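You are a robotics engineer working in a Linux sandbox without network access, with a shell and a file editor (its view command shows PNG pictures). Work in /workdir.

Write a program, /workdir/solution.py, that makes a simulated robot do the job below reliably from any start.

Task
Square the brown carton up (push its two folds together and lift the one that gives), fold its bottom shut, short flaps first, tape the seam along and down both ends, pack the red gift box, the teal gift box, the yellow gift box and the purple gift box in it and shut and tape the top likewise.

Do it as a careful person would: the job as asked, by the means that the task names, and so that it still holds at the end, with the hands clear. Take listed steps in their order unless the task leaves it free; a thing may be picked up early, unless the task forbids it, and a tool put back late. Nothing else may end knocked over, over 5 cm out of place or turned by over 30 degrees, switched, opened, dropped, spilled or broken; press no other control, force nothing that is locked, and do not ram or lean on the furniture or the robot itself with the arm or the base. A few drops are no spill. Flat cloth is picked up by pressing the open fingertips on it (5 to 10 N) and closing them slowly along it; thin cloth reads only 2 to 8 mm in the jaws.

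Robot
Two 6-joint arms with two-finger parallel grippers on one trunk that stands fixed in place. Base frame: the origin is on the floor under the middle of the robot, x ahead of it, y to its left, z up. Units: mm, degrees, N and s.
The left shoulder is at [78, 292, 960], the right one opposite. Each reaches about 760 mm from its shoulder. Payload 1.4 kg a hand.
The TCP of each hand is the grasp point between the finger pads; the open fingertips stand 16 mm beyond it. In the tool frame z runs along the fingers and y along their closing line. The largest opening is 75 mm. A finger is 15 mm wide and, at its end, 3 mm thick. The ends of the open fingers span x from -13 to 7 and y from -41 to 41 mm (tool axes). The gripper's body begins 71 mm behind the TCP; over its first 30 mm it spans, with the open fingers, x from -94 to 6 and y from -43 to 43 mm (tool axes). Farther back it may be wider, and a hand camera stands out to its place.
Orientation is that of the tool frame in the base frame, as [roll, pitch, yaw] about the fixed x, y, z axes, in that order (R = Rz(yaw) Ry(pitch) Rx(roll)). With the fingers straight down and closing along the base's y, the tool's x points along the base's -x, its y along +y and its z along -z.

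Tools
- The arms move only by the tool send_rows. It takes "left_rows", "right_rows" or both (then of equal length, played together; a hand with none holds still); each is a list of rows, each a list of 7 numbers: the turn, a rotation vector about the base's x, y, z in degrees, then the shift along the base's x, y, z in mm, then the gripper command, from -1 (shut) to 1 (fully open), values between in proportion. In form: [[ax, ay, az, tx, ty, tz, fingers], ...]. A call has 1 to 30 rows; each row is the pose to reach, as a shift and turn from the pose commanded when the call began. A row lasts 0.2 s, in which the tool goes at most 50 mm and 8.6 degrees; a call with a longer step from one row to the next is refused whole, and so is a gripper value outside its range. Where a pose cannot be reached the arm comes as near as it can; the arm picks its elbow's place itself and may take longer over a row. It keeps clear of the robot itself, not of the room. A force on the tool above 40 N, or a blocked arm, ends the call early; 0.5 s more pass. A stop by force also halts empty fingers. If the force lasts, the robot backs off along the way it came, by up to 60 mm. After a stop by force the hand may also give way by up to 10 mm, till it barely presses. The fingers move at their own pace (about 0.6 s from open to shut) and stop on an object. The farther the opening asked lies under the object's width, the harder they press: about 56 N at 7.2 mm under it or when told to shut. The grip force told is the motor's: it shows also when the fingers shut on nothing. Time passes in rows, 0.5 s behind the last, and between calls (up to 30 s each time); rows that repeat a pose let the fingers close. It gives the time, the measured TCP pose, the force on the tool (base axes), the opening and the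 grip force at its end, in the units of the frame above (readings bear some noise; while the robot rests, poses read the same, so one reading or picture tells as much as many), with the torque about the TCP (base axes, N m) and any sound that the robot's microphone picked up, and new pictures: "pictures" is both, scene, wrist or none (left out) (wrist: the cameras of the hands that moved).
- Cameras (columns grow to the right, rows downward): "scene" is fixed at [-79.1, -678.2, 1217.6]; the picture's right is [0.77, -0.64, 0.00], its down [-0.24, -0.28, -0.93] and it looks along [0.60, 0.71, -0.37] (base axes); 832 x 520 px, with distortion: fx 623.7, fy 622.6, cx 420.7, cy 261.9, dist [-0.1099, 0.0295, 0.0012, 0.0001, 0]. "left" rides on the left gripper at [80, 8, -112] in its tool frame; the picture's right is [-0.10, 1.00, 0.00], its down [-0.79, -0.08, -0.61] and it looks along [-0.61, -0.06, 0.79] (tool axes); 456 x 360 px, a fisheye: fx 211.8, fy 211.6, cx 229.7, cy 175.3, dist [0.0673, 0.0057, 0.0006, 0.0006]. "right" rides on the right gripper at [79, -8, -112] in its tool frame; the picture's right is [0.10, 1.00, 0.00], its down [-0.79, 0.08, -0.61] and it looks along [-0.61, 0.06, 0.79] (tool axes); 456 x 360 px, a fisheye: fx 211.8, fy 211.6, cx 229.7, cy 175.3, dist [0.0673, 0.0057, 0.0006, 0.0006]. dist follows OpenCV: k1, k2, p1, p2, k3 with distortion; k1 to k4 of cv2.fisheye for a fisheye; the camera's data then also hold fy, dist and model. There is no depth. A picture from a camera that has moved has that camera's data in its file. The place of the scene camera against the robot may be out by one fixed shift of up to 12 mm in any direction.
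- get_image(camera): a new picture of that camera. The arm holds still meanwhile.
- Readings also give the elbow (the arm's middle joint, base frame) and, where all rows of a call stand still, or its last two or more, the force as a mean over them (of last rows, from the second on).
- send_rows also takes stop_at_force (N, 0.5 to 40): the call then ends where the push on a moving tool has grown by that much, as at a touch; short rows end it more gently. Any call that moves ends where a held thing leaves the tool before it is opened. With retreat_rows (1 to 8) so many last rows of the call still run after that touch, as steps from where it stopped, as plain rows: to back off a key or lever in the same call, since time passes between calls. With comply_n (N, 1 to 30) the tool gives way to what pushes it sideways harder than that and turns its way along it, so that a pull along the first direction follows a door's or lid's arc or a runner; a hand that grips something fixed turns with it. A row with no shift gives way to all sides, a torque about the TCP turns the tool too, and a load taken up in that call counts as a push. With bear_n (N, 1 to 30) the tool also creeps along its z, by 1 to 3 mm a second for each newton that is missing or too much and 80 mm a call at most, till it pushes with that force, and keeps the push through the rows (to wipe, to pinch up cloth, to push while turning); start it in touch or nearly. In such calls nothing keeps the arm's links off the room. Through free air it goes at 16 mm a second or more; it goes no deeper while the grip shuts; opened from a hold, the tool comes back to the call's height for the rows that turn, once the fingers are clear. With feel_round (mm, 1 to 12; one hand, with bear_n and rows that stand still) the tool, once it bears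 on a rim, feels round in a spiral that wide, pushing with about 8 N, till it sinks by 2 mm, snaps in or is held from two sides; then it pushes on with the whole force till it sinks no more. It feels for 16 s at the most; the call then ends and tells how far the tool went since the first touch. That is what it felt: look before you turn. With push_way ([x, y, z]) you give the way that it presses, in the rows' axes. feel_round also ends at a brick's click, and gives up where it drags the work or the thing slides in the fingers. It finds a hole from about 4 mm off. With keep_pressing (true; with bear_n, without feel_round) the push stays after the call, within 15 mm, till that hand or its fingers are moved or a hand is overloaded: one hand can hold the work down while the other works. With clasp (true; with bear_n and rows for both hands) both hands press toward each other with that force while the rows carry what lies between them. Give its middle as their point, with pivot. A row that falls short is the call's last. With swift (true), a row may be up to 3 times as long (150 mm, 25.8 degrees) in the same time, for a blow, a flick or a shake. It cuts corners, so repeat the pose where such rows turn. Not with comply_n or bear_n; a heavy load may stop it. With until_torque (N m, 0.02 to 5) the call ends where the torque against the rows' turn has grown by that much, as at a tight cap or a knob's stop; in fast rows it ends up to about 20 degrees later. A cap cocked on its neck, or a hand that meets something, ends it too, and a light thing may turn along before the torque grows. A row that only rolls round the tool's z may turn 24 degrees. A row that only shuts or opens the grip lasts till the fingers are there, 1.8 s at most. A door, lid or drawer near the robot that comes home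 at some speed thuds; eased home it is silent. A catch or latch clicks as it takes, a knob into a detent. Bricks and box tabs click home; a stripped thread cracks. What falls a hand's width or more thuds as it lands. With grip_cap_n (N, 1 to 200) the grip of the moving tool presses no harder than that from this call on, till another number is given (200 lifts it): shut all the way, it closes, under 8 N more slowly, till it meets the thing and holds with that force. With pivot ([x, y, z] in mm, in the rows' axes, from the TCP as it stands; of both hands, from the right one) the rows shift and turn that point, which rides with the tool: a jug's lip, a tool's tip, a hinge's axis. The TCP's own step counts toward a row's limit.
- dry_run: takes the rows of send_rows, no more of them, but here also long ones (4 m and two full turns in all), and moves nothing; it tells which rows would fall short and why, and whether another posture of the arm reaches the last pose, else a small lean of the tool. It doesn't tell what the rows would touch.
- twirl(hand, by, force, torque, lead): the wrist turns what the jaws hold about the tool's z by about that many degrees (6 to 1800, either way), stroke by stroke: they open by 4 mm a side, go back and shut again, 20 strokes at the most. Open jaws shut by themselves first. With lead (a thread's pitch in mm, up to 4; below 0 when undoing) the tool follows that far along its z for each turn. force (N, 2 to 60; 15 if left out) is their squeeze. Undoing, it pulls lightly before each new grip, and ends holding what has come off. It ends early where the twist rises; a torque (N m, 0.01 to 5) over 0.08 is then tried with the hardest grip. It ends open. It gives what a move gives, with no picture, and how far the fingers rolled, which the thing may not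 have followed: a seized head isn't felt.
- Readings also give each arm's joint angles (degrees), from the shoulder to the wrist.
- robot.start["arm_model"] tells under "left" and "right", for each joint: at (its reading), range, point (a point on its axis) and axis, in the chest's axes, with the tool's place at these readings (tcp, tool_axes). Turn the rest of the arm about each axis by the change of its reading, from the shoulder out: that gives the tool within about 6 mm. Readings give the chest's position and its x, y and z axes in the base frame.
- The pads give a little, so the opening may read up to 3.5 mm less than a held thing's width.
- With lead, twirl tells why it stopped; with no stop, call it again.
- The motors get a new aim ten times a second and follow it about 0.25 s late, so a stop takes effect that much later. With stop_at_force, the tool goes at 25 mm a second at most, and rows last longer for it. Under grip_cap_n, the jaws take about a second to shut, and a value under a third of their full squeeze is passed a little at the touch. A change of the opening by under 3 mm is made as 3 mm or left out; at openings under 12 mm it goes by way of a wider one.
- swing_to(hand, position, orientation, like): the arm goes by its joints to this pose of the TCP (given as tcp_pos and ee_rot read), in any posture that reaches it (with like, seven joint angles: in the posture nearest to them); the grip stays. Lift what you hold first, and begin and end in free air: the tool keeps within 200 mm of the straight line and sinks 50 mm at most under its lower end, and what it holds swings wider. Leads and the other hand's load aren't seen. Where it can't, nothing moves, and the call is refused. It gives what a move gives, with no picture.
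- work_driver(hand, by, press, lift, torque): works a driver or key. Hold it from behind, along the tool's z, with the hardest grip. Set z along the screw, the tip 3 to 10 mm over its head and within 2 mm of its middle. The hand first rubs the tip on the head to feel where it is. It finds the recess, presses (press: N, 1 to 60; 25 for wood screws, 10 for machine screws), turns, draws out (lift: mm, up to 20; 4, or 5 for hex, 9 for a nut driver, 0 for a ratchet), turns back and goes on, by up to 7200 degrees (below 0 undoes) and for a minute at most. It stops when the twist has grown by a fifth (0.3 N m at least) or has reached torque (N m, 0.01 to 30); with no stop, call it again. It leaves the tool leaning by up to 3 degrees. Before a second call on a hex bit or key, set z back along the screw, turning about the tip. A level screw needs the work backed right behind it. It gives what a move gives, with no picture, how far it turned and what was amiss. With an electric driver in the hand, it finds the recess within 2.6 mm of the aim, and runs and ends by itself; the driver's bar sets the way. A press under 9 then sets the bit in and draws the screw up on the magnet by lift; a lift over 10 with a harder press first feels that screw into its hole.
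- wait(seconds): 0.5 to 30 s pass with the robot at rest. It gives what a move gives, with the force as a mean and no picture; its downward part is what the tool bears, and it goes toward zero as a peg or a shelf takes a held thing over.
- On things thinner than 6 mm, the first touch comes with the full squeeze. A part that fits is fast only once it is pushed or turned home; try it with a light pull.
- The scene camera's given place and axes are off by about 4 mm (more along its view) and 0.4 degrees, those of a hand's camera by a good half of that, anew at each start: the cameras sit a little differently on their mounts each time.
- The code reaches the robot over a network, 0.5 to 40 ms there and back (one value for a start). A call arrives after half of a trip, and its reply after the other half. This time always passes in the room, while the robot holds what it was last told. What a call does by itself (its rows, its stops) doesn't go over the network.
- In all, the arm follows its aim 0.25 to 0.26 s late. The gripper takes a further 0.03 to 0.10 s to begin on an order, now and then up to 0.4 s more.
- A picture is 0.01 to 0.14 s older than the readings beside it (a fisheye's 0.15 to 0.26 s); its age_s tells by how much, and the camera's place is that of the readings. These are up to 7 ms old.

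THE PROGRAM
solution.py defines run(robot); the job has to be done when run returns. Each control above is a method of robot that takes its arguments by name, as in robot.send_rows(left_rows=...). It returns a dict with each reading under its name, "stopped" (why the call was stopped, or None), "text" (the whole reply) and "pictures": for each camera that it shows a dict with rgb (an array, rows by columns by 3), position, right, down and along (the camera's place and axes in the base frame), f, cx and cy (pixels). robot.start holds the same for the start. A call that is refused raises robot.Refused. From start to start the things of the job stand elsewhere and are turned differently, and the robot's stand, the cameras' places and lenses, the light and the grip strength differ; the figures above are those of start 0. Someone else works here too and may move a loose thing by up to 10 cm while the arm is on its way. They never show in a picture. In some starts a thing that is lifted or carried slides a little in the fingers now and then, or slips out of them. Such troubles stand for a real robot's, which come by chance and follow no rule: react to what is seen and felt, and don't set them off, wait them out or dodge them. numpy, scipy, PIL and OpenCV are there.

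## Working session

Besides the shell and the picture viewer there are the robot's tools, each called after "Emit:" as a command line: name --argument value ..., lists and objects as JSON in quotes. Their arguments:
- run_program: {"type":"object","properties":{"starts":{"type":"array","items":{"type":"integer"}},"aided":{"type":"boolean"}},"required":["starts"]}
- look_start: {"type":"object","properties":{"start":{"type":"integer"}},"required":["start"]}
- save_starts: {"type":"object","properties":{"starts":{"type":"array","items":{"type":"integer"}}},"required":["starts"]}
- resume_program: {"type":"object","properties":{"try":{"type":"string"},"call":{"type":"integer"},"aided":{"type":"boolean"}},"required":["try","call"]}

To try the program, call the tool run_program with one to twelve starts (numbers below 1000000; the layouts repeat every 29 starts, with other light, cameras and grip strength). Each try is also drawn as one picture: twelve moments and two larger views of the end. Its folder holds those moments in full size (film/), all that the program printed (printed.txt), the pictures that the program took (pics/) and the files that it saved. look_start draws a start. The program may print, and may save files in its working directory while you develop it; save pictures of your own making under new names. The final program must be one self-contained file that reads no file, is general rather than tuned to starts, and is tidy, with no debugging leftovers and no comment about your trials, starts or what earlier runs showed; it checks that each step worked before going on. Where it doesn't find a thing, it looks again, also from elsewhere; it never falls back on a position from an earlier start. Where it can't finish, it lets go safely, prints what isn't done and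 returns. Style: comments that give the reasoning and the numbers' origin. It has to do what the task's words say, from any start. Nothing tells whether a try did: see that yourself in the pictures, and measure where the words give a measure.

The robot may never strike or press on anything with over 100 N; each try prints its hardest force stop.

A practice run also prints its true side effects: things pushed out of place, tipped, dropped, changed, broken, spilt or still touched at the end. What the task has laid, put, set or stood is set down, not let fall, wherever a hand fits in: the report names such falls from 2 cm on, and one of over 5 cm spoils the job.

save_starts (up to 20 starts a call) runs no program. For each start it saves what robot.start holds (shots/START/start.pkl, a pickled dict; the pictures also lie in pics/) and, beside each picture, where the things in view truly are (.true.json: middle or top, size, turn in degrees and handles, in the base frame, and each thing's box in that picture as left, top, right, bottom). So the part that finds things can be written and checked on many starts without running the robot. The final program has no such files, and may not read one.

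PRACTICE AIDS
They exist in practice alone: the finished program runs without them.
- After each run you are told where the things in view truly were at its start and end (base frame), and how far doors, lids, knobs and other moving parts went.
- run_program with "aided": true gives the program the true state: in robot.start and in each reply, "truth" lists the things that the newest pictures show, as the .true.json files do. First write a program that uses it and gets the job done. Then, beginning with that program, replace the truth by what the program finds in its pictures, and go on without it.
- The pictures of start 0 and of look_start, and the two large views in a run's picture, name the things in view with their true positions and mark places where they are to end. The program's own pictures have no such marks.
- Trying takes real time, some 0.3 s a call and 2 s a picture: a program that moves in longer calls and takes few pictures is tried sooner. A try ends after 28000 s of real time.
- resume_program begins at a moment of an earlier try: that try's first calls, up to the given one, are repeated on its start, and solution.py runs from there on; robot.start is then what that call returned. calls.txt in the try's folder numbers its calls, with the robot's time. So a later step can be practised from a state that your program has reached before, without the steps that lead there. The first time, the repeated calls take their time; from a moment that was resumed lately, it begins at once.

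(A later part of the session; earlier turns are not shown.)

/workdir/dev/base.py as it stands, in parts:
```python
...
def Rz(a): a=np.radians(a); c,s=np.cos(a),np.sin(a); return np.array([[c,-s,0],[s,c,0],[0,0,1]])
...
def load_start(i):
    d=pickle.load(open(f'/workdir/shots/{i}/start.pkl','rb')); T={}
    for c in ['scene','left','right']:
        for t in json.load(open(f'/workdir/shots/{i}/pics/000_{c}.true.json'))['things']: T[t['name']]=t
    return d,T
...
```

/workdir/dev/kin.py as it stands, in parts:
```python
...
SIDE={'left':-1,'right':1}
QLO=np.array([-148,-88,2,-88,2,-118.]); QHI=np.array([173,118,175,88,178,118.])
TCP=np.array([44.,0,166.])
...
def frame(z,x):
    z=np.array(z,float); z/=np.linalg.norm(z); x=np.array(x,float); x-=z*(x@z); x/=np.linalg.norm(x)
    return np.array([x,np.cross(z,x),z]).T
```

```bash
cd /workdir/dev; cat base.py kin.py rig0.py rig1.py mont.py
```

```text
import numpy as np, cv2, json, pickle
from scipy.spatial.transform import Rotation as Rot
def Rx(a): a=np.radians(a); c,s=np.cos(a),np.sin(a); return np.array([[1,0,0],[0,c,-s],[0,s,c]])
def Ry(a): a=np.radians(a); c,s=np.cos(a),np.sin(a); return np.array([[c,0,s],[0,1,0],[-s,0,c]])
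def Rz(a): a=np.radians(a); c,s=np.cos(a),np.sin(a); return np.array([[c,-s,0],[s,c,0],[0,0,1]])
def rpy(e): return Rz(e[2])@Ry(e[1])@Rx(e[0])
def camR(c):
    R=np.array([c['right'],c['down'],c['along']],float).T
    u,_,v=np.linalg.svd(R); return u@v
def project(c,P,R=None,p=None):
    R=camR(c) if R is None else R; p=np.array(c['position']) if p is None else p
    X=(np.asarray(P,float)-p)@R; d=c['dist']
    if c['model']=='fisheye':
        r=np.hypot(X[...,0],X[...,1])+1e-9; t=np.arctan2(r,X[...,2]); t2=t*t
        s=t*(1+t2*(d[0]+t2*(d[1]+t2*(d[2]+t2*d[3]))))/r
        x,y=X[...,0]*s,X[...,1]*s
    else:
        a,b=X[...,0]/X[...,2],X[...,1]/X[...,2]; r2=a*a+b*b; k=1+r2*(d[0]+r2*(d[1]+r2*d[4]))
        x=a*k+2*d[2]*a*b+d[3]*(r2+2*a*a); y=b*k+d[2]*(r2+2*b*b)+2*d[3]*a*b
    return np.stack([c['f']*x+c['cx'],c['fy']*y+c['cy']],-1)
def rays(c,uv,R=None):
    R=camR(c) if R is None else R
    uv=np.asarray(uv,float); x=(uv[...,0]-c['cx'])/c['f']; y=(uv[...,1]-c['cy'])/c['fy']; d=c['dist']
    if c['model']=='fisheye':
        td=np.hypot(x,y)+1e-9; t=td.copy()
        for _ in range(12):
            t2=t*t; t=td/(1+t2*(d[0]+t2*(d[1]+t2*(d[2]+t2*d[3]))))
        v=np.stack([x/td*np.sin(t),y/td*np.sin(t),np.cos(t)],-1)
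    else:
        a,b=x.copy(),y.copy()
        for _ in range(10):
            r2=a*a+b*b; k=1+r2*(d[0]+r2*(d[1]+r2*d[4]))
            a,b=(x-2*d[2]*a*b-d[3]*(r2+2*a*a))/k,(y-d[2]*(r2+2*b*b)-2*d[3]*a*b)/k
        v=np.stack([a,b,np.ones_like(a)],-1); v/=np.linalg.norm(v,axis=-1,keepdims=True)
    return v@R.T
def on_plane(c,uv,z,R=None,p=None):
    p=np.array(c['position']) if p is None else p
    v=rays(c,uv,R); return p+v*((z-p[2])/v[...,2])[...,None]
def ortho(c,z,x0,x1,y0,y1,s=1.0,img=None):
    "top view: image up = +x, left = +y"
    xs=np.arange(x1,x0,-1/s); ys=np.arange(y1,y0,-1/s)
    P=np.stack(np.broadcast_arrays(xs[:,None],ys[None,:],z),-1)
    uv=project(c,P).astype(np.float32)
    return cv2.remap(c['rgb'] if img is None else img,uv[...,0],uv[...,1],cv2.INTER_CUBIC)
def load_start(i):
    d=pickle.load(open(f'/workdir/shots/{i}/start.pkl','rb')); T={}
    for c in ['scene','left','right']:
        for t in json.load(open(f'/workdir/shots/{i}/pics/000_{c}.true.json'))['things']: T[t['name']]=t
    return d,T
def load_pic(path):
    c=json.load(open(path[:-4]+'.json')); c['rgb']=cv2.imread(path)[...,::-1].copy(); return c
def save(name,rgb): cv2.imwrite('/workdir/dev/'+name,np.ascontiguousarray(rgb[...,::-1]))
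from base import *
SIDE={'left':-1,'right':1}
QLO=np.array([-148,-88,2,-88,2,-118.]); QHI=np.array([173,118,175,88,178,118.])
TCP=np.array([44.,0,166.])
def chain(h,q):
    s=SIDE[h]; R=Rz(s*q[0]); p=np.array([60,-300*s,960.]); P=[p]; A=[s*R[:,2]]
    p=p+R@[20.26,0,0]; P.append(p); A.append(R[:,1])
    R=R@Ry(q[1]); p=p+R@[0,0,264]; P.append(p); A.append(R[:,1])
    R=R@Ry(q[2]); p=p+R@[-60,0,245]; P.append(p); A.append(R[:,1])
    R=R@Ry(q[3]); p=p+R@[.25,0,74.26]; P.append(p); A.append(s*R[:,0])
    R=R@Rx(s*(q[4]-90))@Rz(s*q[5]); P.append(p); A.append(s*R[:,2])
    return np.array(P),np.array(A),p+R@TCP,R
def fk(h,q): return chain(h,q)[2:]
def ik(h,p,R):
    s=SIDE[h]; c=np.asarray(p)-R@TCP-[60,-300*s,960.]
    a=np.degrees(np.arctan2(c[1],c[0])); M=Rz(-a)@R
    b=-np.degrees(np.arcsin(np.clip(M[1,2],-1,1))); t=np.degrees(np.arctan2(M[0,2],M[2,2])); g=np.degrees(np.arctan2(M[1,0],M[1,1]))
    t=(t+70)%360-70
    w=Rz(-a)@c-Ry(t)@[.25,0,74.26]-[20.26,0,0]; d=np.hypot(w[0],w[2]); l1,l2=264,np.hypot(60,245)
    ce=(d*d-l1*l1-l2*l2)/(2*l1*l2)
    e=np.arccos(np.clip(ce,-1,1)); q2=np.degrees(np.arctan2(w[0],w[2])-np.arctan2(l2*np.sin(e),l1+l2*np.cos(e)))
    q3=np.degrees(e+np.arctan2(60,245))
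    q=np.array([s*a,q2,q3,t-q2-q3,90+s*b,s*g])
    return q,min((q-QLO).min(),(QHI-q).min(),(l1+l2-d)/2)
def joints(r,h): return np.array(r[h+'_joint angles'])[[0,1,3,4,5,6]]
DOWN=np.diag([-1.,1,-1])
def rv(R): return Rot.from_matrix(R).as_rotvec(degrees=True)
def ex(v): return Rot.from_rotvec(v,degrees=True).as_matrix()
def frame(z,x):
    z=np.array(z,float); z/=np.linalg.norm(z); x=np.array(x,float); x-=z*(x@z); x/=np.linalg.norm(x)
    return np.array([x,np.cross(z,x),z]).T
from kin import *
import time
np.set_printoptions(precision=1,suppress=True,linewidth=200)
class Rig:
    def __init__(s,robot):
        s.robot=robot; s.r=robot.start; s.log=[robot.start]; s.T={}; s.note(robot.start)
        s.cmd={h:s.read(h) for h in SIDE}; s.g={h:(-1 if s.r[h+'_grip_force']>10 else min(1,max(-1,s.r[h+'_opening']/37.5-1))) for h in SIDE}
    def note(s,r):
        for t in r.get('truth',[]): s.T[t['name']]=t
    def read(s,h): return np.array(s.r[h+'_tcp_pos']),rpy(s.r[h+'_ee_rot'])
    def move(s,step=30,turn=7,hold=1,pictures='none',**kw):
        paths={h:kw.pop(h) for h in SIDE if h in kw}
        paths={h:(v if isinstance(v,list) else [v]) for h,v in paths.items()}
        N=max(len(v) for v in paths.values()); seq={h:[] for h in paths}; cur={h:(*s.cmd[h],s.g[h]) for h in paths}
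        for k in range(N):
            nx={}
            for h,v in paths.items():
                w=v[min(k,len(v)-1)]; nx[h]=(np.array(w[0],float),w[1],w[2] if len(w)>2 else cur[h][2])
            n=max(1,*[int(np.ceil(max(np.linalg.norm(nx[h][0]-cur[h][0])/step,np.linalg.norm(rv(nx[h][1]@cur[h][1].T))/turn))) for h in paths])
            for h in paths:
                a,b=cur[h],nx[h]; w=rv(b[1]@a[1].T)
                seq[h]+=[(a[0]+(b[0]-a[0])*f,ex(w*f)@a[1],b[2]) for f in np.arange(1,n+1)/n]
            cur=nx
        for h in seq: seq[h]+=[seq[h][-1]]*hold
        n=len(seq[h])
        for i in range(0,n,30):
            args={h+'_rows':[[*rv(R@s.cmd[h][1].T).tolist(),*(p-s.cmd[h][0]).tolist(),float(g)] for p,R,g in seq[h][i:i+30]] for h in seq}
            r=s.robot.send_rows(**args,pictures=pictures if i+30>=n else 'none',**kw); s.r=r; s.note(r); s.log.append(r)
            for h in seq:
                e=seq[h][min(i+30,n)-1]; s.cmd[h]=e[:2]; s.g[h]=e[2]
            for k in r:
                if 'out of reach' in k: s.dump(); raise Exception(k+r[k])
            if r['stopped']:
                print('STOPPED',r['stopped'])
                for h in seq: s.cmd[h]=s.read(h)
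                break
        return r
    def dump(s): pickle.dump(s.log,open('log.pkl','wb'))
import os
os.environ['OMP_NUM_THREADS']=os.environ['OPENBLAS_NUM_THREADS']='1'
from rig0 import *
import calfit
from scipy.optimize import least_squares
_out=None
KP=np.array([80,80,80,10,10,10.])
I=lambda v:'('+','.join(str(int(round(x))) for x in v)+')'
def say(*a):
    global _out
    if _out is None: _out=open('say.txt','w')
    print(*a,file=_out,flush=True)
class Rig1(Rig):
    gun=False; point={'left':np.array([0,0,16.]),'right':np.array([0,0,16.])}
    def loc(s,p): return p
    def at(s,h): p,R=s.pose(h); return p+R@s.point[h]
    def force(s,h):
        q=joints(s.r,h); P,A,pt,Rt=chain(h,q); J=np.cross(A,pt+Rt@s.point[h]-P)/1000; w=1/np.array([.7,.7,.7,.06,.06,.06]); tau=np.radians(ik(h,*s.cmd[h])[0]-q)*KP
        return np.linalg.lstsq(J*w[:,None],tau*w,rcond=None)[0]
    "true-frame rig, calibrated against the truth"
    def __init__(s,robot,tag):
        s.cal={h:np.zeros(15) for h in SIDE}; s.calfile=f'/workdir/dev/cal_{tag}.pkl'
        super().__init__(robot)
        if os.path.exists(s.calfile): s.cal=pickle.load(open(s.calfile,'rb'))
        s.aim={h:s.pose(h) for h in SIDE}
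    def to_true(s,h,p,R):
        x=s.cal[h]; p,R=fk(h,ik(h,p,R)[0]+x[:6]); return p+x[12:15],R
    def to_read(s,h,p,R,F=None):
        x=s.cal[h]; q,m=ik(h,np.array(p,float)-x[12:15],R)
        if F is not None:
            P,A,pt,Rt=chain(h,q); at=pt+Rt@s.point[h]; q=q+np.degrees(np.cross(A,at-P)@np.array(F,float)/1000/KP)
        q=q-x[:6]
        m=min(m,(q-QLO).min(),(QHI-q).min())
        if m<1: raise Exception(f'unreachable {h} {np.array(p)} {q} {m}')
        return fk(h,q)
    def pose(s,h): return s.to_true(h,*s.read(h))
    def go(s,**kw):
        for h in SIDE:
            if h in kw:
                v=kw[h] if isinstance(kw[h],list) else [kw[h]]
                kw[h]=[(*s.to_read(h,w[0],w[1],*w[3:]),*w[2:3]) for w in v]
        r=s.move(**kw)
        s.aim={h:s.to_true(h,*s.cmd[h]) for h in SIDE}
        say(len(s.log)-1,r['clock'],*[f"{h[0]}{I(s.loc(s.at(h)))} F{s.force(h).round(1)} o{r[h+'_opening']:.0f}" for h in SIDE if h in kw],r['stopped'] or '',[l for l in r['text'].split('\n') if 'sound' in l or 'heard' in l] or '')
        return r
    def joint(s,pictures='none',hold=1,**kw):
        "free move, straight in joint space"
        P={}
        for h,w in kw.items():
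            a=ik(h,*s.cmd[h])[0]; b=ik(h,*s.to_read(h,w[0],w[1]))[0]; P[h]=(a,b,w[2:])
        n=max(2,*[int(max(abs(b-a).max()/6,np.linalg.norm(fk(h,a)[0]-fk(h,b)[0])/25))+1 for h,(a,b,_) in P.items()])
        return s.go(**{h:[(*s.to_true(h,*fk(h,a+(b-a)*k/n)),*e) for k in range(1,n+1)] for h,(a,b,e) in P.items()},step=45,turn=8,pictures=pictures,hold=hold)
    def look(s,*cams):
        for c in cams or ('scene','left','right'):
            r=s.robot.get_image(camera=c); s.note(r); s.log.append(r)
        s.state(r)
    def state(s,r):
        say('   ',' '.join(sorted(''.join(w[0] for w in t['name'].split()[2:]).upper().replace('F','f',0)+(f"={t['now']}" if 'now' in t else f"{np.array(t.get('centre',t.get('top'))).astype(int)}y{t.get('yaw')}t{t.get('tilt')}") for t in r.get('truth',[]) if ('carton' in t['name'] and 'inside' not in t['name']) or ('gun' in t['name'] and s.gun))))
    def carton0(s):
        T={n:np.array(t.get('pivot',t.get('centre',t.get('top')))) for n,t in s.T.items()}
        d=T['brown carton back bottom flap']-T['brown carton front bottom flap']+T['brown carton back wall']-T['brown carton left wall']
        R=Rz(np.degrees(np.arctan2(d[1],d[0]))); return T['brown carton inside']*[1,1,0],R
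    def calibrate(s):
        o,Rc=s.carton0(); C=o+Rc@[75,45,750]
        P,D=calfit.samples(calfit.OUT); P=P@Rc.T+o; D=D@Rc.T
        rng=np.random.default_rng(1)
        for h,other in (('right','left'),('left','right')):
            sg=SIDE[h]; s.move(**{other:([300,380*sg,1000],DOWN)}); V=[]
            while len(V)<7:
                R=Rz(rng.uniform(-60,60))@Ry(rng.uniform(-35,15))@Rx(rng.uniform(-30,30))@DOWN@Rz(rng.uniform(-70,70))
                look=R@[-.4,0,.92]; cam=C-look*rng.uniform(270,380)
                p=cam-R@[79,0,-112]; q,m=ik(h,p,R)
                if m<4 or p[2]<850 or cam[2]<880 or p[0]>620 or q[2]>135: continue
                a=s.cmd[h]; w=rv(R@a[1].T)
                if min(ik(h,a[0]+(p-a[0])*f,ex(w*f)@a[1])[1] for f in np.linspace(.1,1,10))<1: continue
                r=s.move(**{h:(p,R)},pictures='wrist',hold=3); c=r['pictures'][h]; pt,Rt=s.read(h)
                _,_,(Pp,m,n,e)=calfit.fit(c,P,D,camR(c),np.array(c['position']))
                V.append((joints(r,h),c,Pp,m,n,Rt.T@camR(c),Rt.T@(c['position']-pt)))
            def res(x):
                out=[]
                for q,c,Pp,m,n,Rc_,pc in V:
                    p,R=fk(h,q+x[:6]); p=p+x[12:15]
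                    out.append(((project(c,Pp,R@Rc_@ex(x[9:12]),p+R@(pc+x[6:9]))-m)*n).sum(1))
                return np.r_[np.concatenate(out),x/np.r_[[4]*6,[1.5]*3,[.25]*3,[15]*3]*3]
            r=least_squares(res,np.zeros(15),loss='soft_l1',f_scale=.5); s.cal[h]=r.x; say(h,r.x,np.median(abs(r.fun)))
            s.move(**{h:([300,-300*sg,1000],DOWN)})
        pickle.dump(s.cal,open(s.calfile,'wb'))
TIP=np.array([0,0,16.])
def tip(p,R,*g): return (np.array(p,float)-R@TIP,R,*g)
def view(g,h,target,look,dist,pix=(230,110),zmin=830,pictures='wrist'):
    look=np.array(look,float); look/=np.linalg.norm(look); cam=np.array(target)-look*dist; best=(-1e9,)
    c=g.log[0]['pictures'][h]; r0=g.log[0]; Rt=rpy(r0[h+'_ee_rot']); pc=Rt.T@(c['position']-np.array(r0[h+'_tcp_pos']))
    for px in (pix,(150,130),(310,130),(230,60),(230,160)):
        v=Rt.T@rays(c,np.array(px,float))
        for a in range(0,360,10):
            R=ex(look*a)@frame(look,(-1,0.01,-.5))@frame(v,(1,0,0)).T; p=cam-R@pc; m=ik(h,p,R)[1]
            sc=min(m,12)-abs((a+180)%360-180)/20-(0 if px==pix else 4)
            if p[2]>zmin and m>5 and sc>best[0]: best=(sc,p,R)
    if len(best)==1: say('no view',target,look); return
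    return g.joint(**{h:best[1:]},pictures=pictures,hold=3)
import sys,glob,cv2,numpy as np,os
# usage: mont.py RUN cam(s)|film [from] [to] [cols] [width]
run=sorted(glob.glob('/workdir/runs/*'))[-1] if sys.argv[1]=='L' else glob.glob(f'/workdir/runs/{int(sys.argv[1]):03d}_*')[0]
cams=sys.argv[2].split(','); a=int(sys.argv[3]) if len(sys.argv)>3 else 0; b=int(sys.argv[4]) if len(sys.argv)>4 else 9999
cols=int(sys.argv[5]) if len(sys.argv)>5 else 4; W=int(sys.argv[6]) if len(sys.argv)>6 else 456
fs=sorted(glob.glob(run+'/film/*.png')) if cams==['film'] else [f for f in sorted(glob.glob(run+'/pics/*.png')) if os.path.basename(f)[:-4].split('_')[1] in cams]
fs=[f for f in fs if a<=int(os.path.basename(f).split('_')[0])<=b]
H=int(W*(.79 if 'scene' not in cams and cams!=['film'] else .66)); ims=[]
for f in fs:
    im=cv2.imread(f); k=min(W/im.shape[1],H/im.shape[0]); im=cv2.resize(im,None,fx=k,fy=k,interpolation=cv2.INTER_AREA if k<1 else cv2.INTER_CUBIC)[:H,:W]
    if os.environ.get('GAMMA'): im=(255*(im/255.)**float(os.environ['GAMMA'])).astype(np.uint8)
    o=np.zeros((H,W,3),np.uint8); o[:im.shape[0],:im.shape[1]]=im; cv2.putText(o,os.path.basename(f)[:-4],(3,15),0,.5,(0,255,0),1); ims.append(o)
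while len(ims)%cols: ims.append(np.zeros_like(ims[0]))
cv2.imwrite('/workdir/dev/z.png',np.vstack([np.hstack(ims[k:k+cols]) for k in range(0,len(ims),cols)])); print(run,len(fs))
```

View /workdir/start0/pics/000_scene.png

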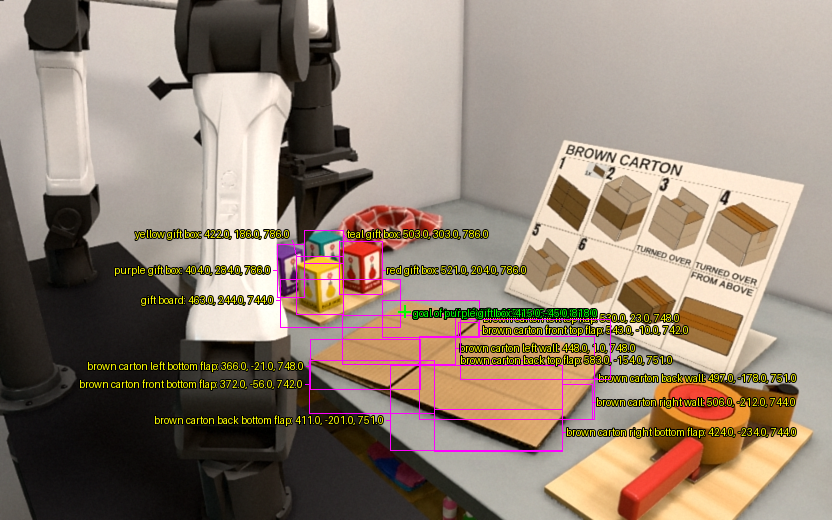

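```bash
cd /workdir; python3 -c "
import json
for t in json.load(open('shots/20/pics/000_scene.true.json'))['things']: print({k:v for k,v in t.items() if k!='box'})
d=json.load(open('shots/20/pics/000_scene.true.json')); print([k for k in d])
"; cat runs/011_start20/say.txt; cat runs/010_start20/say.txt | head -50; cat dev/calfit.py; ls runs/011_start20
```

```text
{'name': 'red gift box', 'centre': [485.0, 70.0, 786.0], 'size': [54.0, 54.0, 76.0], 'yaw': 89.0, 'tilt': 0, 'foot_top_z': [748.0, 824.0]}
{'name': 'brown carton inside', 'top': [358.0, -156.0, 818.0], 'size': [208.0, 138.0], 'yaw': -84.0}
{'name': 'teal gift box', 'centre': [492.0, 170.0, 786.0], 'size': [54.0, 54.0, 76.0], 'yaw': 82.0, 'tilt': 0, 'foot_top_z': [748.0, 824.0]}
{'name': 'yellow gift box', 'centre': [385.0, 77.0, 786.0], 'size': [54.0, 54.0, 76.0], 'yaw': 84.0, 'tilt': 0, 'foot_top_z': [748.0, 824.0]}
{'name': 'purple gift box', 'centre': [393.0, 177.0, 786.0], 'size': [54.0, 54.0, 76.0], 'yaw': 91.0, 'tilt': 0, 'foot_top_z': [748.0, 824.0]}
{'name': 'brown carton left bottom flap', 'centre': [314.0, -126.0, 748.0], 'handles': [[287.0, -153.0, 749.0]], 'moves': 'turns', 'axis': [0.11, -0.99, 0.03], 'pivot': [352.0, -122.0, 748.0], 'now': 0.0, 'shut_open': [90.0, 0.0]}
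{'name': 'brown carton front bottom flap', 'centre': [314.0, -161.0, 742.0], 'handles': [[281.0, -129.0, 742.0]], 'moves': 'turns', 'axis': [-0.11, 0.99, 0.0], 'pivot': [352.0, -157.0, 742.0], 'now': 0.0, 'shut_open': [90.0, 0.0]}
{'name': 'brown carton left wall', 'centre': [399.0, -117.0, 748.0], 'moves': 'turns', 'axis': [-0.99, -0.11, 0.0], 'pivot': [407.0, -191.0, 749.0], 'now': 2.0, 'shut_open': [90.0, 0.0]}
{'name': 'brown carton back bottom flap', 'centre': [331.0, -310.0, 751.0], 'handles': [[305.0, -349.0, 751.0]], 'moves': 'turns', 'axis': [0.11, -0.99, 0.0], 'pivot': [369.0, -306.0, 751.0], 'now': 0.0, 'shut_open': [90.0, 0.0]}
{'name': 'brown carton back wall', 'centre': [419.0, -301.0, 751.0], 'moves': 'turns', 'axis': [-0.99, -0.11, 0.0], 'pivot': [431.0, -410.0, 749.0], 'now': 178.0, 'shut_open': [90.0, 0.0]}
{'name': 'brown carton right bottom flap', 'centre': [338.0, -345.0, 744.0], 'handles': [[306.0, -324.0, 744.0]], 'moves': 'turns', 'axis': [-0.11, 0.99, -0.03], 'pivot': [376.0, -341.0, 744.0], 'now': -0.0, 'shut_open': [90.0, 0.0]}
{'name': 'brown carton left top flap', 'centre': [483.0, -107.0, 748.0], 'handles': [[513.0, -104.0, 748.0]], 'moves': 'turns', 'axis': [-0.11, 0.99, -0.03], 'pivot': [445.0, -112.0, 748.0], 'now': 0.0, 'shut_open': [90.0, 0.0]}
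{'name': 'brown carton front top flap', 'centre': [491.0, -142.0, 742.0], 'handles': [[520.0, -139.0, 742.0]], 'moves': 'turns', 'axis': [0.11, -0.99, 0.0], 'pivot': [453.0, -146.0, 742.0], 'now': 0.0, 'shut_open': [90.0, 0.0]}
{'name': 'brown carton right wall', 'centre': [423.0, -336.0, 744.0], 'moves': 'turns', 'axis': [-0.99, -0.11, 0.0], 'pivot': [414.0, -261.0, 743.0], 'now': 2.0, 'shut_open': [90.0, 0.0]}
{'name': 'gift board', 'centre': [439.0, 123.0, 744.0], 'size': [200.0, 200.0, 8.0], 'yaw': 86.0, 'tilt': 0, 'foot_top_z': [740.0, 748.0]}
{'name': 'brown carton back top flap', 'centre': [507.0, -291.0, 751.0], 'handles': [[537.0, -288.0, 751.0]], 'moves': 'turns', 'axis': [-0.11, 0.99, 0.0], 'pivot': [469.0, -295.0, 751.0], 'now': 0.0, 'shut_open': [90.0, 0.0]}
['time_s', 'things']
1 59.2 l(-41,-1,803) F[ 0.9 -0.5 -1.2] o0 r(180,-137,801) F[ 0.7  0.2 -1. ] o0  
2 62.1 l(-59,-11,749) F[  1.   -1.8 -12.2] o0 r(179,-139,741) F[ 0.4  0.5 -2.2] o0  
3 64.2 r(182,-125,744) F[ 5.7  2.5 -6.9] o0  
    BBF=-0.1 BW=178.0 FBF=0.0 FTF=0.0 LBF=0.0 LTF=0.0 LW=2.0 RBF=-0.1 RTF=-0.0 RW=2.0 [ 404 -152  742]y-83.0t0
5 65.6 r(184,-122,750) F[ 1.7  1.2 -0.6] o0  
    BBF=-3.7 BW=178.0 FBF=0.0 FTF=0.0 LBF=0.0 LTF=0.0 LW=2.0 RBF=-0.1 RTF=-0.0 RW=2.0 [ 406 -152  742]y-82.0t0
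7 66.6 r(186,-116,758) F[ 0.6  0.8 -0.5] o0  
    BBF=-1.1 BW=178.0 FBF=0.0 FTF=0.0 LBF=0.0 LTF=0.0 LW=2.0 RBF=-0.1 RTF=-0.0 RW=2.0 [ 406 -152  742]y-82.0t0
9 67.7 r(186,-115,763) F[ 0.4  0.8 -0.6] o0  
    BBF=-1.1 BW=178.0 FBF=0.0 FTF=0.0 LBF=0.0 LTF=0.0 LW=2.0 RBF=-0.1 RTF=-0.0 RW=2.0 [ 406 -152  742]y-82.0t0
11 68.8 r(185,-113,768) F[-1.7 -0.1  1.7] o0  
    BBF=-1.1 BW=178.0 FBF=0.0 FTF=0.0 LBF=0.0 LTF=0.0 LW=2.0 RBF=-0.1 RTF=-0.0 RW=2.0 [ 406 -152  742]y-82.0t0
13 70.0 r(185,-113,774) F[-0.6  0.4 -0.3] o0  
    BBF=-1.1 BW=178.0 FBF=0.0 FTF=0.0 LBF=0.0 LTF=0.0 LW=2.0 RBF=-0.1 RTF=-0.0 RW=2.0 [ 406 -152  742]y-82.0t0
15 71.3 r(183,-108,786) F[-1.1 -0.3  1. ] o0  
    BBF=-1.1 BW=178.0 FBF=0.0 FTF=0.0 LBF=0.0 LTF=0.0 LW=2.0 RBF=-0.1 RTF=-0.0 RW=2.0 [ 406 -152  742]y-82.0t0
17 72.6 r(182,-102,795) F[-1.4 -0.4  0.6] o0  
    BBF=-1.1 BW=178.0 FBF=0.0 FTF=0.0 LBF=0.0 LTF=0.0 LW=2.0 RBF=-0.1 RTF=-0.0 RW=2.0 [ 406 -152  742]y-82.0t0
19 74.7 r(179,-149,781) F[-0.   0.1 -0.2] o0  
    BBF=-1.1 BTF=0.0 BW=178.0 FBF=0.0 FTF=0.0 LBF=0.0 LTF=0.0 LW=2.0 RBF=-0.1 RTF=-0.0 RW=2.0 [ 406 -153  742]y-82.0t0
1 58.6 l(-124,3,803) F[ 0.6 -1.4 -2.1] o0 r(273,-2,803) F[ 0.2  0.3 -1. ] o0  
2 60.9 l(-126,1,746) F[ 0.7 -2.6 -5.6] o0 r(276,3,750) F[ 0.2  0.8 -5. ] o0  
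-- 6
3 61.8 r(273,1,755) F[ 0.2 -0.8  0.4] o0  
4 62.7 r(274,1,756) F[ 0.1 -0.7  0.5] o0  
5 64.6 l(-99,0,753) F[ 0.6 -0.9 -1.2] o0 r(244,-5,762) F[ 0.5 -0.4 -0. ] o0  
    BBF=0.0 BTF=0.0 BW=178.0 LBF=0.0 LTF=0.0 LW=2.0 RBF=-0.0 RTF=-0.0 RW=2.0 [ 403 -154  742]y-84.0t0
9 66.2 l(-119,-2,746) F[0.4 0.9 1. ] o0 r(274,2,761) F[-0.2 -0.2 -1.4] o0  
-- 8
10 67.1 r(274,2,761) F[-0.2 -0.3 -1.3] o0  
11 68.0 r(274,2,758) F[-0.  -0.3 -1.4] o0  
12 69.8 l(-99,1,755) F[ 0.6 -1.5 -1.8] o0 r(247,-5,758) F[ 0.5  0.1 -0.1] o0  
13 72.1 l(-58,4,780) F[ 0.3 -0.2  0.2] o0 r(208,-13,774) F[ 0.1  0.5 -0.8] o0  
    BBF=0.0 BW=178.0 FBF=0.0 FTF=0.0 LBF=0.0 LTF=0.0 LW=2.0 RBF=-0.0 RTF=-0.0 RW=2.0 [ 402 -145  742]y-84.0t0
17 74.4 l(-117,-1,750) F[0.4 0.6 0.2] o0 r(272,1,759) F[ 0.2 -0.4 -1.6] o0  
-- 10
18 75.3 r(272,0,759) F[ 0.1 -0.9  0.3] o0  
19 76.2 r(272,0,759) F[ 0.  -1.   0.6] o0  
20 77.2 r(272,0,761) F[-0.  -0.9  0.5] o0  
21 78.9 l(-98,2,754) F[ 0.4 -0.7 -1.1] o0 r(245,-6,765) F[ 0.1 -0.2 -0.1] o0  
22 81.2 l(-57,3,779) F[0.2 0.1 0.8] o0 r(208,-11,780) F[-0.2  0.4 -0.5] o0  
    BBF=0.0 BW=178.0 FBF=0.0 FTF=0.0 LBF=0.0 LTF=0.0 LW=2.0 RBF=-0.0 RTF=-0.0 RW=2.0 [ 402 -145  742]y-84.0t0
26 83.5 l(-118,-1,749) F[0.3 0.7 0.3] o0 r(273,1,765) F[ 0.2 -0.4 -1.3] o0  
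from kin import *
from scipy.optimize import least_squares
from scipy.ndimage import map_coordinates, gaussian_filter
np.set_printoptions(precision=2,suppress=True,linewidth=200)
# outline of the flat blank in the 'inside' frame (u,v,z), counter-clockwise
def zt(u): return 752.7 if u>40 else 747.3+(u+110)*5.3/150
OUT=[((-107,-82.2,743.5),(40,-82.2,743.5)),((46,-82.2,752.7),(257,-82.2,752.7)),((257,-82,750),(257,-7,750)),((260,-5,750),(260,95,750)),((257,97,750),(257,171,750)),
     ((257,171.8,752.7),(43,171.8,752.7)),((37,167.6,752.5),(-107,167.6,747.5)),((-107,167,746),(-107,93,746)),((-110,90,745),(-110,0,745)),((-107,-5,746),(-107,-80,746))]
def samples(edges,step=8):
    P=[];D=[]
    for a,b in edges:
        a=np.array(a,float);b=np.array(b,float);L=np.linalg.norm(b-a);n=int(L/step)
        for f in (np.arange(n)+.5)/n: P.append(a+(b-a)*f);D.append((b-a)/L)
    return np.array(P),np.array(D)
def feat(rgb):
    f=cv2.GaussianBlur(rgb.astype(np.float32),(0,0),.7)
    return f[...,0]-f[...,2], f.sum(2)/3
def fit(c,P,D,R,p,verbose=False):
    F,V=feat(c['rgb']); Wn=np.cross(D,[0,0,1.])
    # coarse rotation search
    G=cv2.GaussianBlur(np.clip(F/(V+15),0,.6),(0,0),2); ok=cv2.GaussianBlur((V>55).astype(np.float32),(0,0),2)
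    best=(-1e9,None)
    sm=lambda I,uv: map_coordinates(I,[uv[:,1],uv[:,0]],order=1,mode='constant')
    for a in np.arange(-8,8.1,1):
      for b in np.arange(-8,8.1,1):
        for g in (-4,-2,0,2,4):
            R2=R@ex([a,b,g]); ui=project(c,P-Wn*6,R2,p); uo=project(c,P+Wn*6,R2,p)
            sc=((sm(G,ui)-sm(G,uo))*sm(ok,uo)*sm(ok,ui)).sum()
            if sc>best[0]: best=(sc,R2)
    R=best[1]
    for w in (8,5,3,3):
        uv=project(c,P,R,p); t=project(c,P+D,R,p)-uv; t/=np.linalg.norm(t,axis=1)[:,None]; n=np.c_[t[:,1],-t[:,0]]
        n*=np.sign(((project(c,P+Wn,R,p)-uv)*n).sum(1))[:,None]
        k=np.arange(-w-3,w+3.1,.25); Q=uv[:,None]+n[:,None]*k[None,:,None]
        f=map_coordinates(F,[Q[...,1],Q[...,0]],order=1); v=map_coordinates(V,[Q[...,1],Q[...,0]],order=1)
        gr=f[:,8:-16]-f[:,16:-8]; j=gr.argmax(1); i=np.arange(len(j))
        good=(gr[i,j]>15)&(j>0)&(j<gr.shape[1]-1)&(v[i,j]>60)&(v[i,j+24]>50)
        m=uv+n*k[j+12][:,None]
        res=lambda x:((project(c,P[good],R@ex(x[:3]),p+x[3:]*5)-m[good])*n[good]).sum(1)
        r=least_squares(lambda x:np.r_[res(x),x[3:]*.02],np.zeros(6),loss='cauchy',f_scale=.5)
        e=res(r.x); R=R@ex(r.x[:3]); p=p+r.x[3:]*5
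    return R,p,(P[good],m[good],n[good],e)
if __name__=='__main__':
    import sys
    log=pickle.load(open(sys.argv[1]+'/log.pkl','rb'))
    t=[t for t in log[0]['truth'] if t['name']=='brown carton inside'][0]
    T={t['name']:np.array(t.get('pivot',t.get('centre',t.get('top')))) for r in log for t in r.get('truth',[])}
    d=T['brown carton back bottom flap']-T['brown carton front bottom flap']+T['brown carton back wall']-T['brown carton left wall']+T['brown carton right bottom flap']-T['brown carton left bottom flap']
    yaw=np.degrees(np.arctan2(d[1],d[0])); print(yaw)
    P,D=samples(OUT); P=P@Rz(yaw).T+[*t['top'][:2],0]; D=D@Rz(yaw).T
    out=[];ims=[]
    for r in log[1:]:
        for h,c in r['pictures'].items():
            R,p,obs=fit(c,P,D,camR(c),np.array(c['position']))
            Rt,pt=rpy(r[h+'_ee_rot']),np.array(r[h+'_tcp_pos']); dR=R@camR(c).T
            print(h,joints(r,h),'rot',rv(dR),'cam',p-c['position'],'tcp',p+dR@(pt-c['position'])-pt,len(obs[3]),np.median(abs(obs[3])).round(2))
            out.append((h,joints(r,h),{k:v for k,v in c.items() if k!='rgb'},obs,Rt,pt))
            im=c['rgb'].copy()
            for u in project(c,P,R,p): cv2.circle(im,tuple(np.round(u).astype(int)),1,(0,255,0),-1)
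            ims.append(im)
    pickle.dump(out,open(sys.argv[1]+'/obs.pkl','wb'))
    save('z.png',np.vstack([np.hstack(ims[k:k+4]) for k in (0,8,20)]))
calls.txt
film
film.png
log.pkl
pics
printed.txt
say.txt
solution.py
```

```bash
cd /workdir; python3 dev/mont.py 8 left,right 0 30 5 380; ls runs/008_start20/pics | head -80 | tr '\n' ' '
```

```text
/workdir/runs/008_start20 16
000_left.json 000_left.png 000_right.json 000_right.png 000_scene.json 000_scene.png 002_right.json 002_right.png 003_right.json 003_right.png 005_right.json 005_right.png 006_right.json 006_right.png 008_right.json 008_right.png 009_right.json 009_right.png 010_right.json 010_right.png 014_left.json 014_left.png 016_left.json 016_left.png 017_left.json 017_left.png 019_left.json 019_left.png 020_left.json 020_left.png 022_left.json 022_left.png 023_left.json 023_left.png 033_scene.json 033_scene.png 034_left.json 034_left.png 035_right.json 035_right.png 040_scene.json 040_scene.png 041_left.json 041_left.png 042_right.json 042_right.png 045_scene.json 045_scene.png 046_right.json 046_right.png 049_scene.json 049_scene.png 050_right.json 050_right.png 053_scene.json 053_scene.png 054_right.json 054_right.png 057_scene.json 057_scene.png 058_right.json 058_right.png 061_scene.json 061_scene.png 062_right.json 062_right.png 064_scene.json 064_scene.png 065_left.json 065_left.png 066_right.json 066_right.png 
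```

View /workdir/dev/z.png

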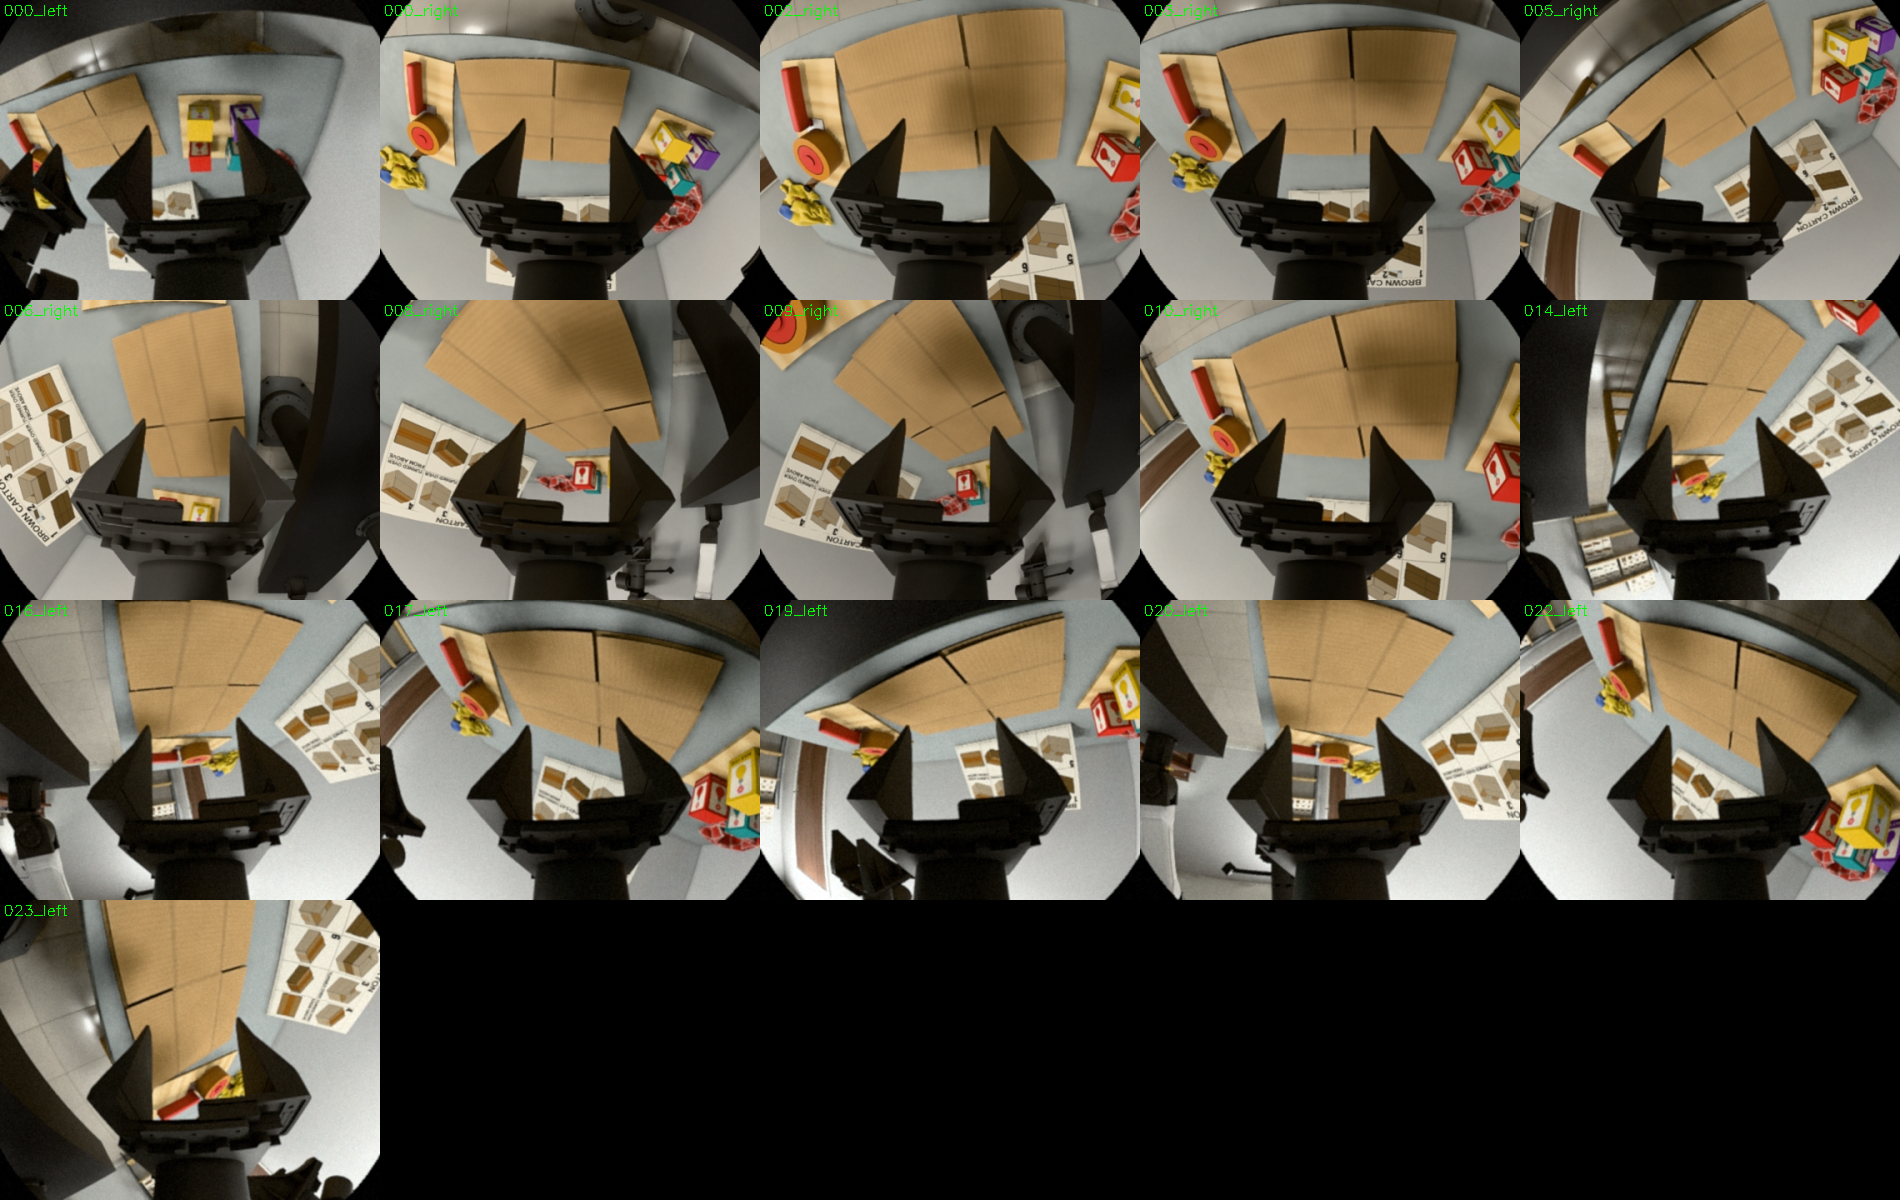

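```bash
cd /workdir/dev; cat > plan.py <<'EOF'
from kin import *
def unit(v): v=np.array(v,float); return v/np.linalg.norm(v,axis=-1,keepdims=True)
def ikv(h,p,R):
    "vectorised ik: joints, margin (deg), and the elbow / J4 / J5 places"
    s=SIDE[h]; base=np.array([60,-300*s,960.]); c=p-R@TCP-base
    a=np.arctan2(c[...,1],c[...,0]); ca,sa=np.cos(a),np.sin(a)
    M0=ca[...,None]*R[...,0,:]+sa[...,None]*R[...,1,:]; M1=ca[...,None]*R[...,1,:]-sa[...,None]*R[...,0,:]
    b=-np.arcsin(np.clip(M1[...,2],-1,1)); t=(np.arctan2(M0[...,2],R[...,2,2])+1.2)%(2*np.pi)-1.2; g=np.arctan2(M1[...,0],M1[...,1])
    wx=np.hypot(c[...,0],c[...,1])-74.26*np.sin(t)-.25*np.cos(t)-20.26; wz=c[...,2]-74.26*np.cos(t)+.25*np.sin(t)
    d=np.hypot(wx,wz); l1,l2=264,np.hypot(60,245); e=np.arccos(np.clip((d*d-l1*l1-l2*l2)/(2*l1*l2),-1,1))
    q2=np.arctan2(wx,wz)-np.arctan2(l2*np.sin(e),l1+l2*np.cos(e)); q3=e+np.arctan2(60,245)
    q=np.degrees(np.stack([s*a,q2,q3,t-q2-q3,np.pi/2+s*b,s*g],-1))
    m=np.minimum(np.minimum(q-QLO,QHI-q).min(-1),(l1+l2-d)/2)
    at=lambda r,z:base+np.stack([ca*r,sa*r,z],-1)
    return q,m,(at(20.26+l1*np.sin(q2),l1*np.cos(q2)),at(20.26+wx,wz),base+c,np.stack([ca*np.cos(t),sa*np.cos(t),-np.sin(t)],-1))
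def hand_balls(h,opening):
    B=[]
    for z,x0,t in ((13,0,3),(4,-3,5),(-6,-8,7),(-16,-15,10),(-30,-32,16),(-45,-55,22),(-60,-80,26)):
        r=max(t/2,3); xs=np.linspace(x0,6-r,max(1,int((6-r-x0)/max(r*1.3,7))+1+(z<10)))
        B+=[(x,s*(opening/2+t/2),z,r) for x in xs for s in (-1,1)]
    B+=[(x,y,-86,16) for x in (-79,-56,-32,-9) for y in (-30,0,30)]
    B+=[(-44,0,z,32) for z in (-115,-140,-166)]+[(5,0,-130,12),(30,0,-135,12),(55,0,-135,12),(84,-8*SIDE[h],-122,28)]
    return np.array(B,float)
def body(h,p,R,opening,held=None):
    "balls (centres, radii) of hand and forearm for one or many poses; also joints and margin"
    q,m,(el,j4,j5,ax)=ikv(h,p,R); B=hand_balls(h,opening)
    if held is not None: B=np.vstack([B,held])
    C=p[...,None,:]+np.einsum('...ij,kj->...ki',R,B[:,:3])
    arm=np.stack([j5-ax*45,(j5+j4)/2-ax*35,j4]+[j4+(el-j4)*f for f in (.2,.4,.6,.8,1)],-2)
    return np.concatenate([C,arm],-2),np.r_[B[:,3],32,32,40,[38]*4,45],q,m
class Box:
    def __init__(s,c,R,size,name=''): s.c=np.array(c,float); s.R=R; s.h=np.array(size,float)/2; s.name=name
    def dist(s,P):
        d=np.abs((P-s.c)@s.R)-s.h; return np.linalg.norm(np.maximum(d,0),axis=-1)+np.minimum(d.max(-1),0)
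def clearance(C,r,obst,skip=0):
    out=np.full(C.shape[:-2],1e3)
    for o in obst: out=np.minimum(out,(o.dist(C[...,skip:,:])-r[skip:]).min(-1))
    return out
def _grid():
    k=np.arange(900)+.5; z=-1+k/900*1.25; a=k*2.39996; Z=np.c_[np.sqrt(1-z*z)*np.cos(a),np.sqrt(1-z*z)*np.sin(a),z]
    return np.array([frame(v,(-1,0,-1.01))@Rz(g) for v in Z for g in range(0,360,12)])
GRID=_grid()
TIP=np.array([0,0,16.])
def choose(h,path,prefer,obst=(),opening=0,point=TIP,skip=10,want=12,other=None,keep=1500,verbose=None):
    """path: points, or (point, turn) pairs. prefer(R)->cost. returns best orientation, cost, clearance, margin"""
    path=[w if isinstance(w,tuple) else (w,np.eye(3)) for w in path]; G=GRID
    for rnd in range(2):
        cost=prefer(G); marg=np.full(len(G),99.)
        for p,T in path: R=T@G; marg=np.minimum(marg,ikv(h,p-R@point,R)[1])
        cost=cost+np.maximum(0,14-marg)**2/20+1e3*(marg<5); i=np.argsort(cost)[:keep]; G,cost,marg=G[i],cost[i],marg[i]; cl=np.full(len(G),99.)
        for p,T in path:
            R=T@G; C,r,_,_=body(h,p-R@point,R,opening); cl=np.minimum(cl,clearance(C,r,obst,skip))
            if other is not None: cl=np.minimum(cl,(np.linalg.norm(C[:,::2,None]-other[0][::2],axis=-1)-r[::2,None]-other[1][::2]).min((1,2))-10)
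        cost=cost+np.maximum(0,want-cl)**2/10; k=cost.argmin(); best=(G[k],cost[k],cl[k],marg[k])
        G=Rot.from_rotvec(np.random.default_rng(0).normal(0,4,(300,3))*(np.arange(300)>0)[:,None],degrees=True).as_matrix()@G[k]
    return best
def ang(a,b): return np.degrees(np.arccos(np.clip((a*unit(b)).sum(-1),-1,1)))
EOF
cat > layouts.py <<'EOF'
from plan import *
np.set_printoptions(precision=0,suppress=True,linewidth=200)
for i in range(29):
    d,T=load_start(i); t=T['brown carton inside']; R=Rz(t['yaw']); o=np.array(t['top'])+R@[0,44.7,0]
    g=T.get('red tape gun'); b=T.get('gift board'); tb=T.get('tape board')
    print(i,o[:2],t['yaw'],'L',(o+R@[-110,0,0])[:2],'R',(o+R@[260,0,0])[:2],'gifts',b and (b['centre'][:2],b['yaw']),'gun',g and (g['centre'][:2],g['yaw']))
EOF
OMP_NUM_THREADS=1 python3 layouts.py
```

```text
0 [458. -33.] -75.0 L [430.  73.] R [ 525. -285.] gifts ([463.0, 244.0], 100.0) gun None
1 [ 517. -143.] -78.0 L [494. -35.] R [ 571. -397.] gifts ([441.0, 140.0], 91.0) gun None
2 [ 497. -145.] -74.0 L [467. -39.] R [ 569. -395.] gifts ([479.0, 135.0], 98.0) gun None
3 [ 475. -135.] -106.0 L [505. -30.] R [ 403. -385.] gifts None gun None
4 [ 533. -133.] -92.0 L [537. -23.] R [ 524. -392.] gifts ([570.0, 115.0], 99.0) gun None
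5 [ 467. -108.] -94.0 L [474.   2.] R [ 448. -367.] gifts ([444.0, 154.0], -159.0) gun None
6 [490. -94.] -101.0 L [511.  14.] R [ 440. -349.] gifts ([466.0, 196.0], 160.0) gun None
7 [ 429. -137.] -68.0 L [388. -35.] R [ 527. -378.] gifts ([484.0, 120.0], -85.0) gun None
8 [ 484. -125.] -108.0 L [518. -20.] R [ 403. -372.] gifts None gun None
9 [ 506. -203.] -90.0 L [506. -93.] R [ 506. -463.] gifts ([490.0, 176.0], 165.0) gun None
10 [ 502. -110.] -85.0 L [492.  -1.] R [ 524. -369.] gifts ([520.0, 120.0], -90.0) gun None
11 [ 530. -138.] -100.0 L [549. -29.] R [ 485. -394.] gifts ([537.0, 110.0], 7.0) gun None
12 [ 403. -191.] -79.0 L [382. -83.] R [ 452. -447.] gifts ([430.0, 52.0], 0.0) gun None
13 [ 520. -165.] -90.0 L [520. -55.] R [ 520. -425.] gifts ([521.0, 99.0], 105.0) gun None
14 [ 515. -168.] -94.0 L [522. -58.] R [ 496. -427.] gifts ([539.0, 137.0], -88.0) gun None
15 [ 494. -191.] -90.0 L [494. -81.] R [ 494. -451.] gifts ([527.0, 75.0], -90.0) gun None
16 [436. -85.] -77.0 L [411.  22.] R [ 494. -338.] gifts ([503.0, 158.0], -4.0) gun None
17 [ 497. -142.] -91.0 L [499. -32.] R [ 492. -402.] gifts ([518.0, 91.0], -4.0) gun None
18 [512. -90.] -83.0 L [499.  20.] R [ 544. -348.] gifts ([594.0, 189.0], -103.0) gun None
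19 [444. -87.] -79.0 L [423.  21.] R [ 493. -343.] gifts ([489.0, 195.0], 102.0) gun None
20 [ 402. -151.] -84.0 L [391. -42.] R [ 430. -410.] gifts ([439.0, 123.0], 86.0) gun None
21 [ 460. -104.] -11.0 L [352. -83.] R [ 715. -154.] gifts ([463.0, 163.0], 70.0) gun None
22 [ 509. -125.] -106.0 L [539. -20.] R [ 437. -375.] gifts ([482.0, 161.0], 162.0) gun None
23 [ 481. -176.] -78.0 L [458. -68.] R [ 535. -430.] gifts ([448.0, 104.0], 172.0) gun None
24 [ 464. -165.] -86.0 L [456. -55.] R [ 482. -424.] gifts ([489.0, 92.0], 16.0) gun None
25 [ 556. -129.] -114.0 L [601. -29.] R [ 450. -367.] gifts ([505.0, 180.0], -4.0) gun None
26 [472. -68.] -69.0 L [432.  35.] R [ 565. -311.] gifts ([475.0, 200.0], 9.0) gun None
27 [ 457. -163.] -61.0 L [404. -67.] R [ 583. -391.] gifts ([509.0, 129.0], 169.0) gun None
28 [ 463. -123.] -90.0 L [463. -13.] R [ 463. -383.] gifts ([407.0, 151.0], 175.0) gun None
```

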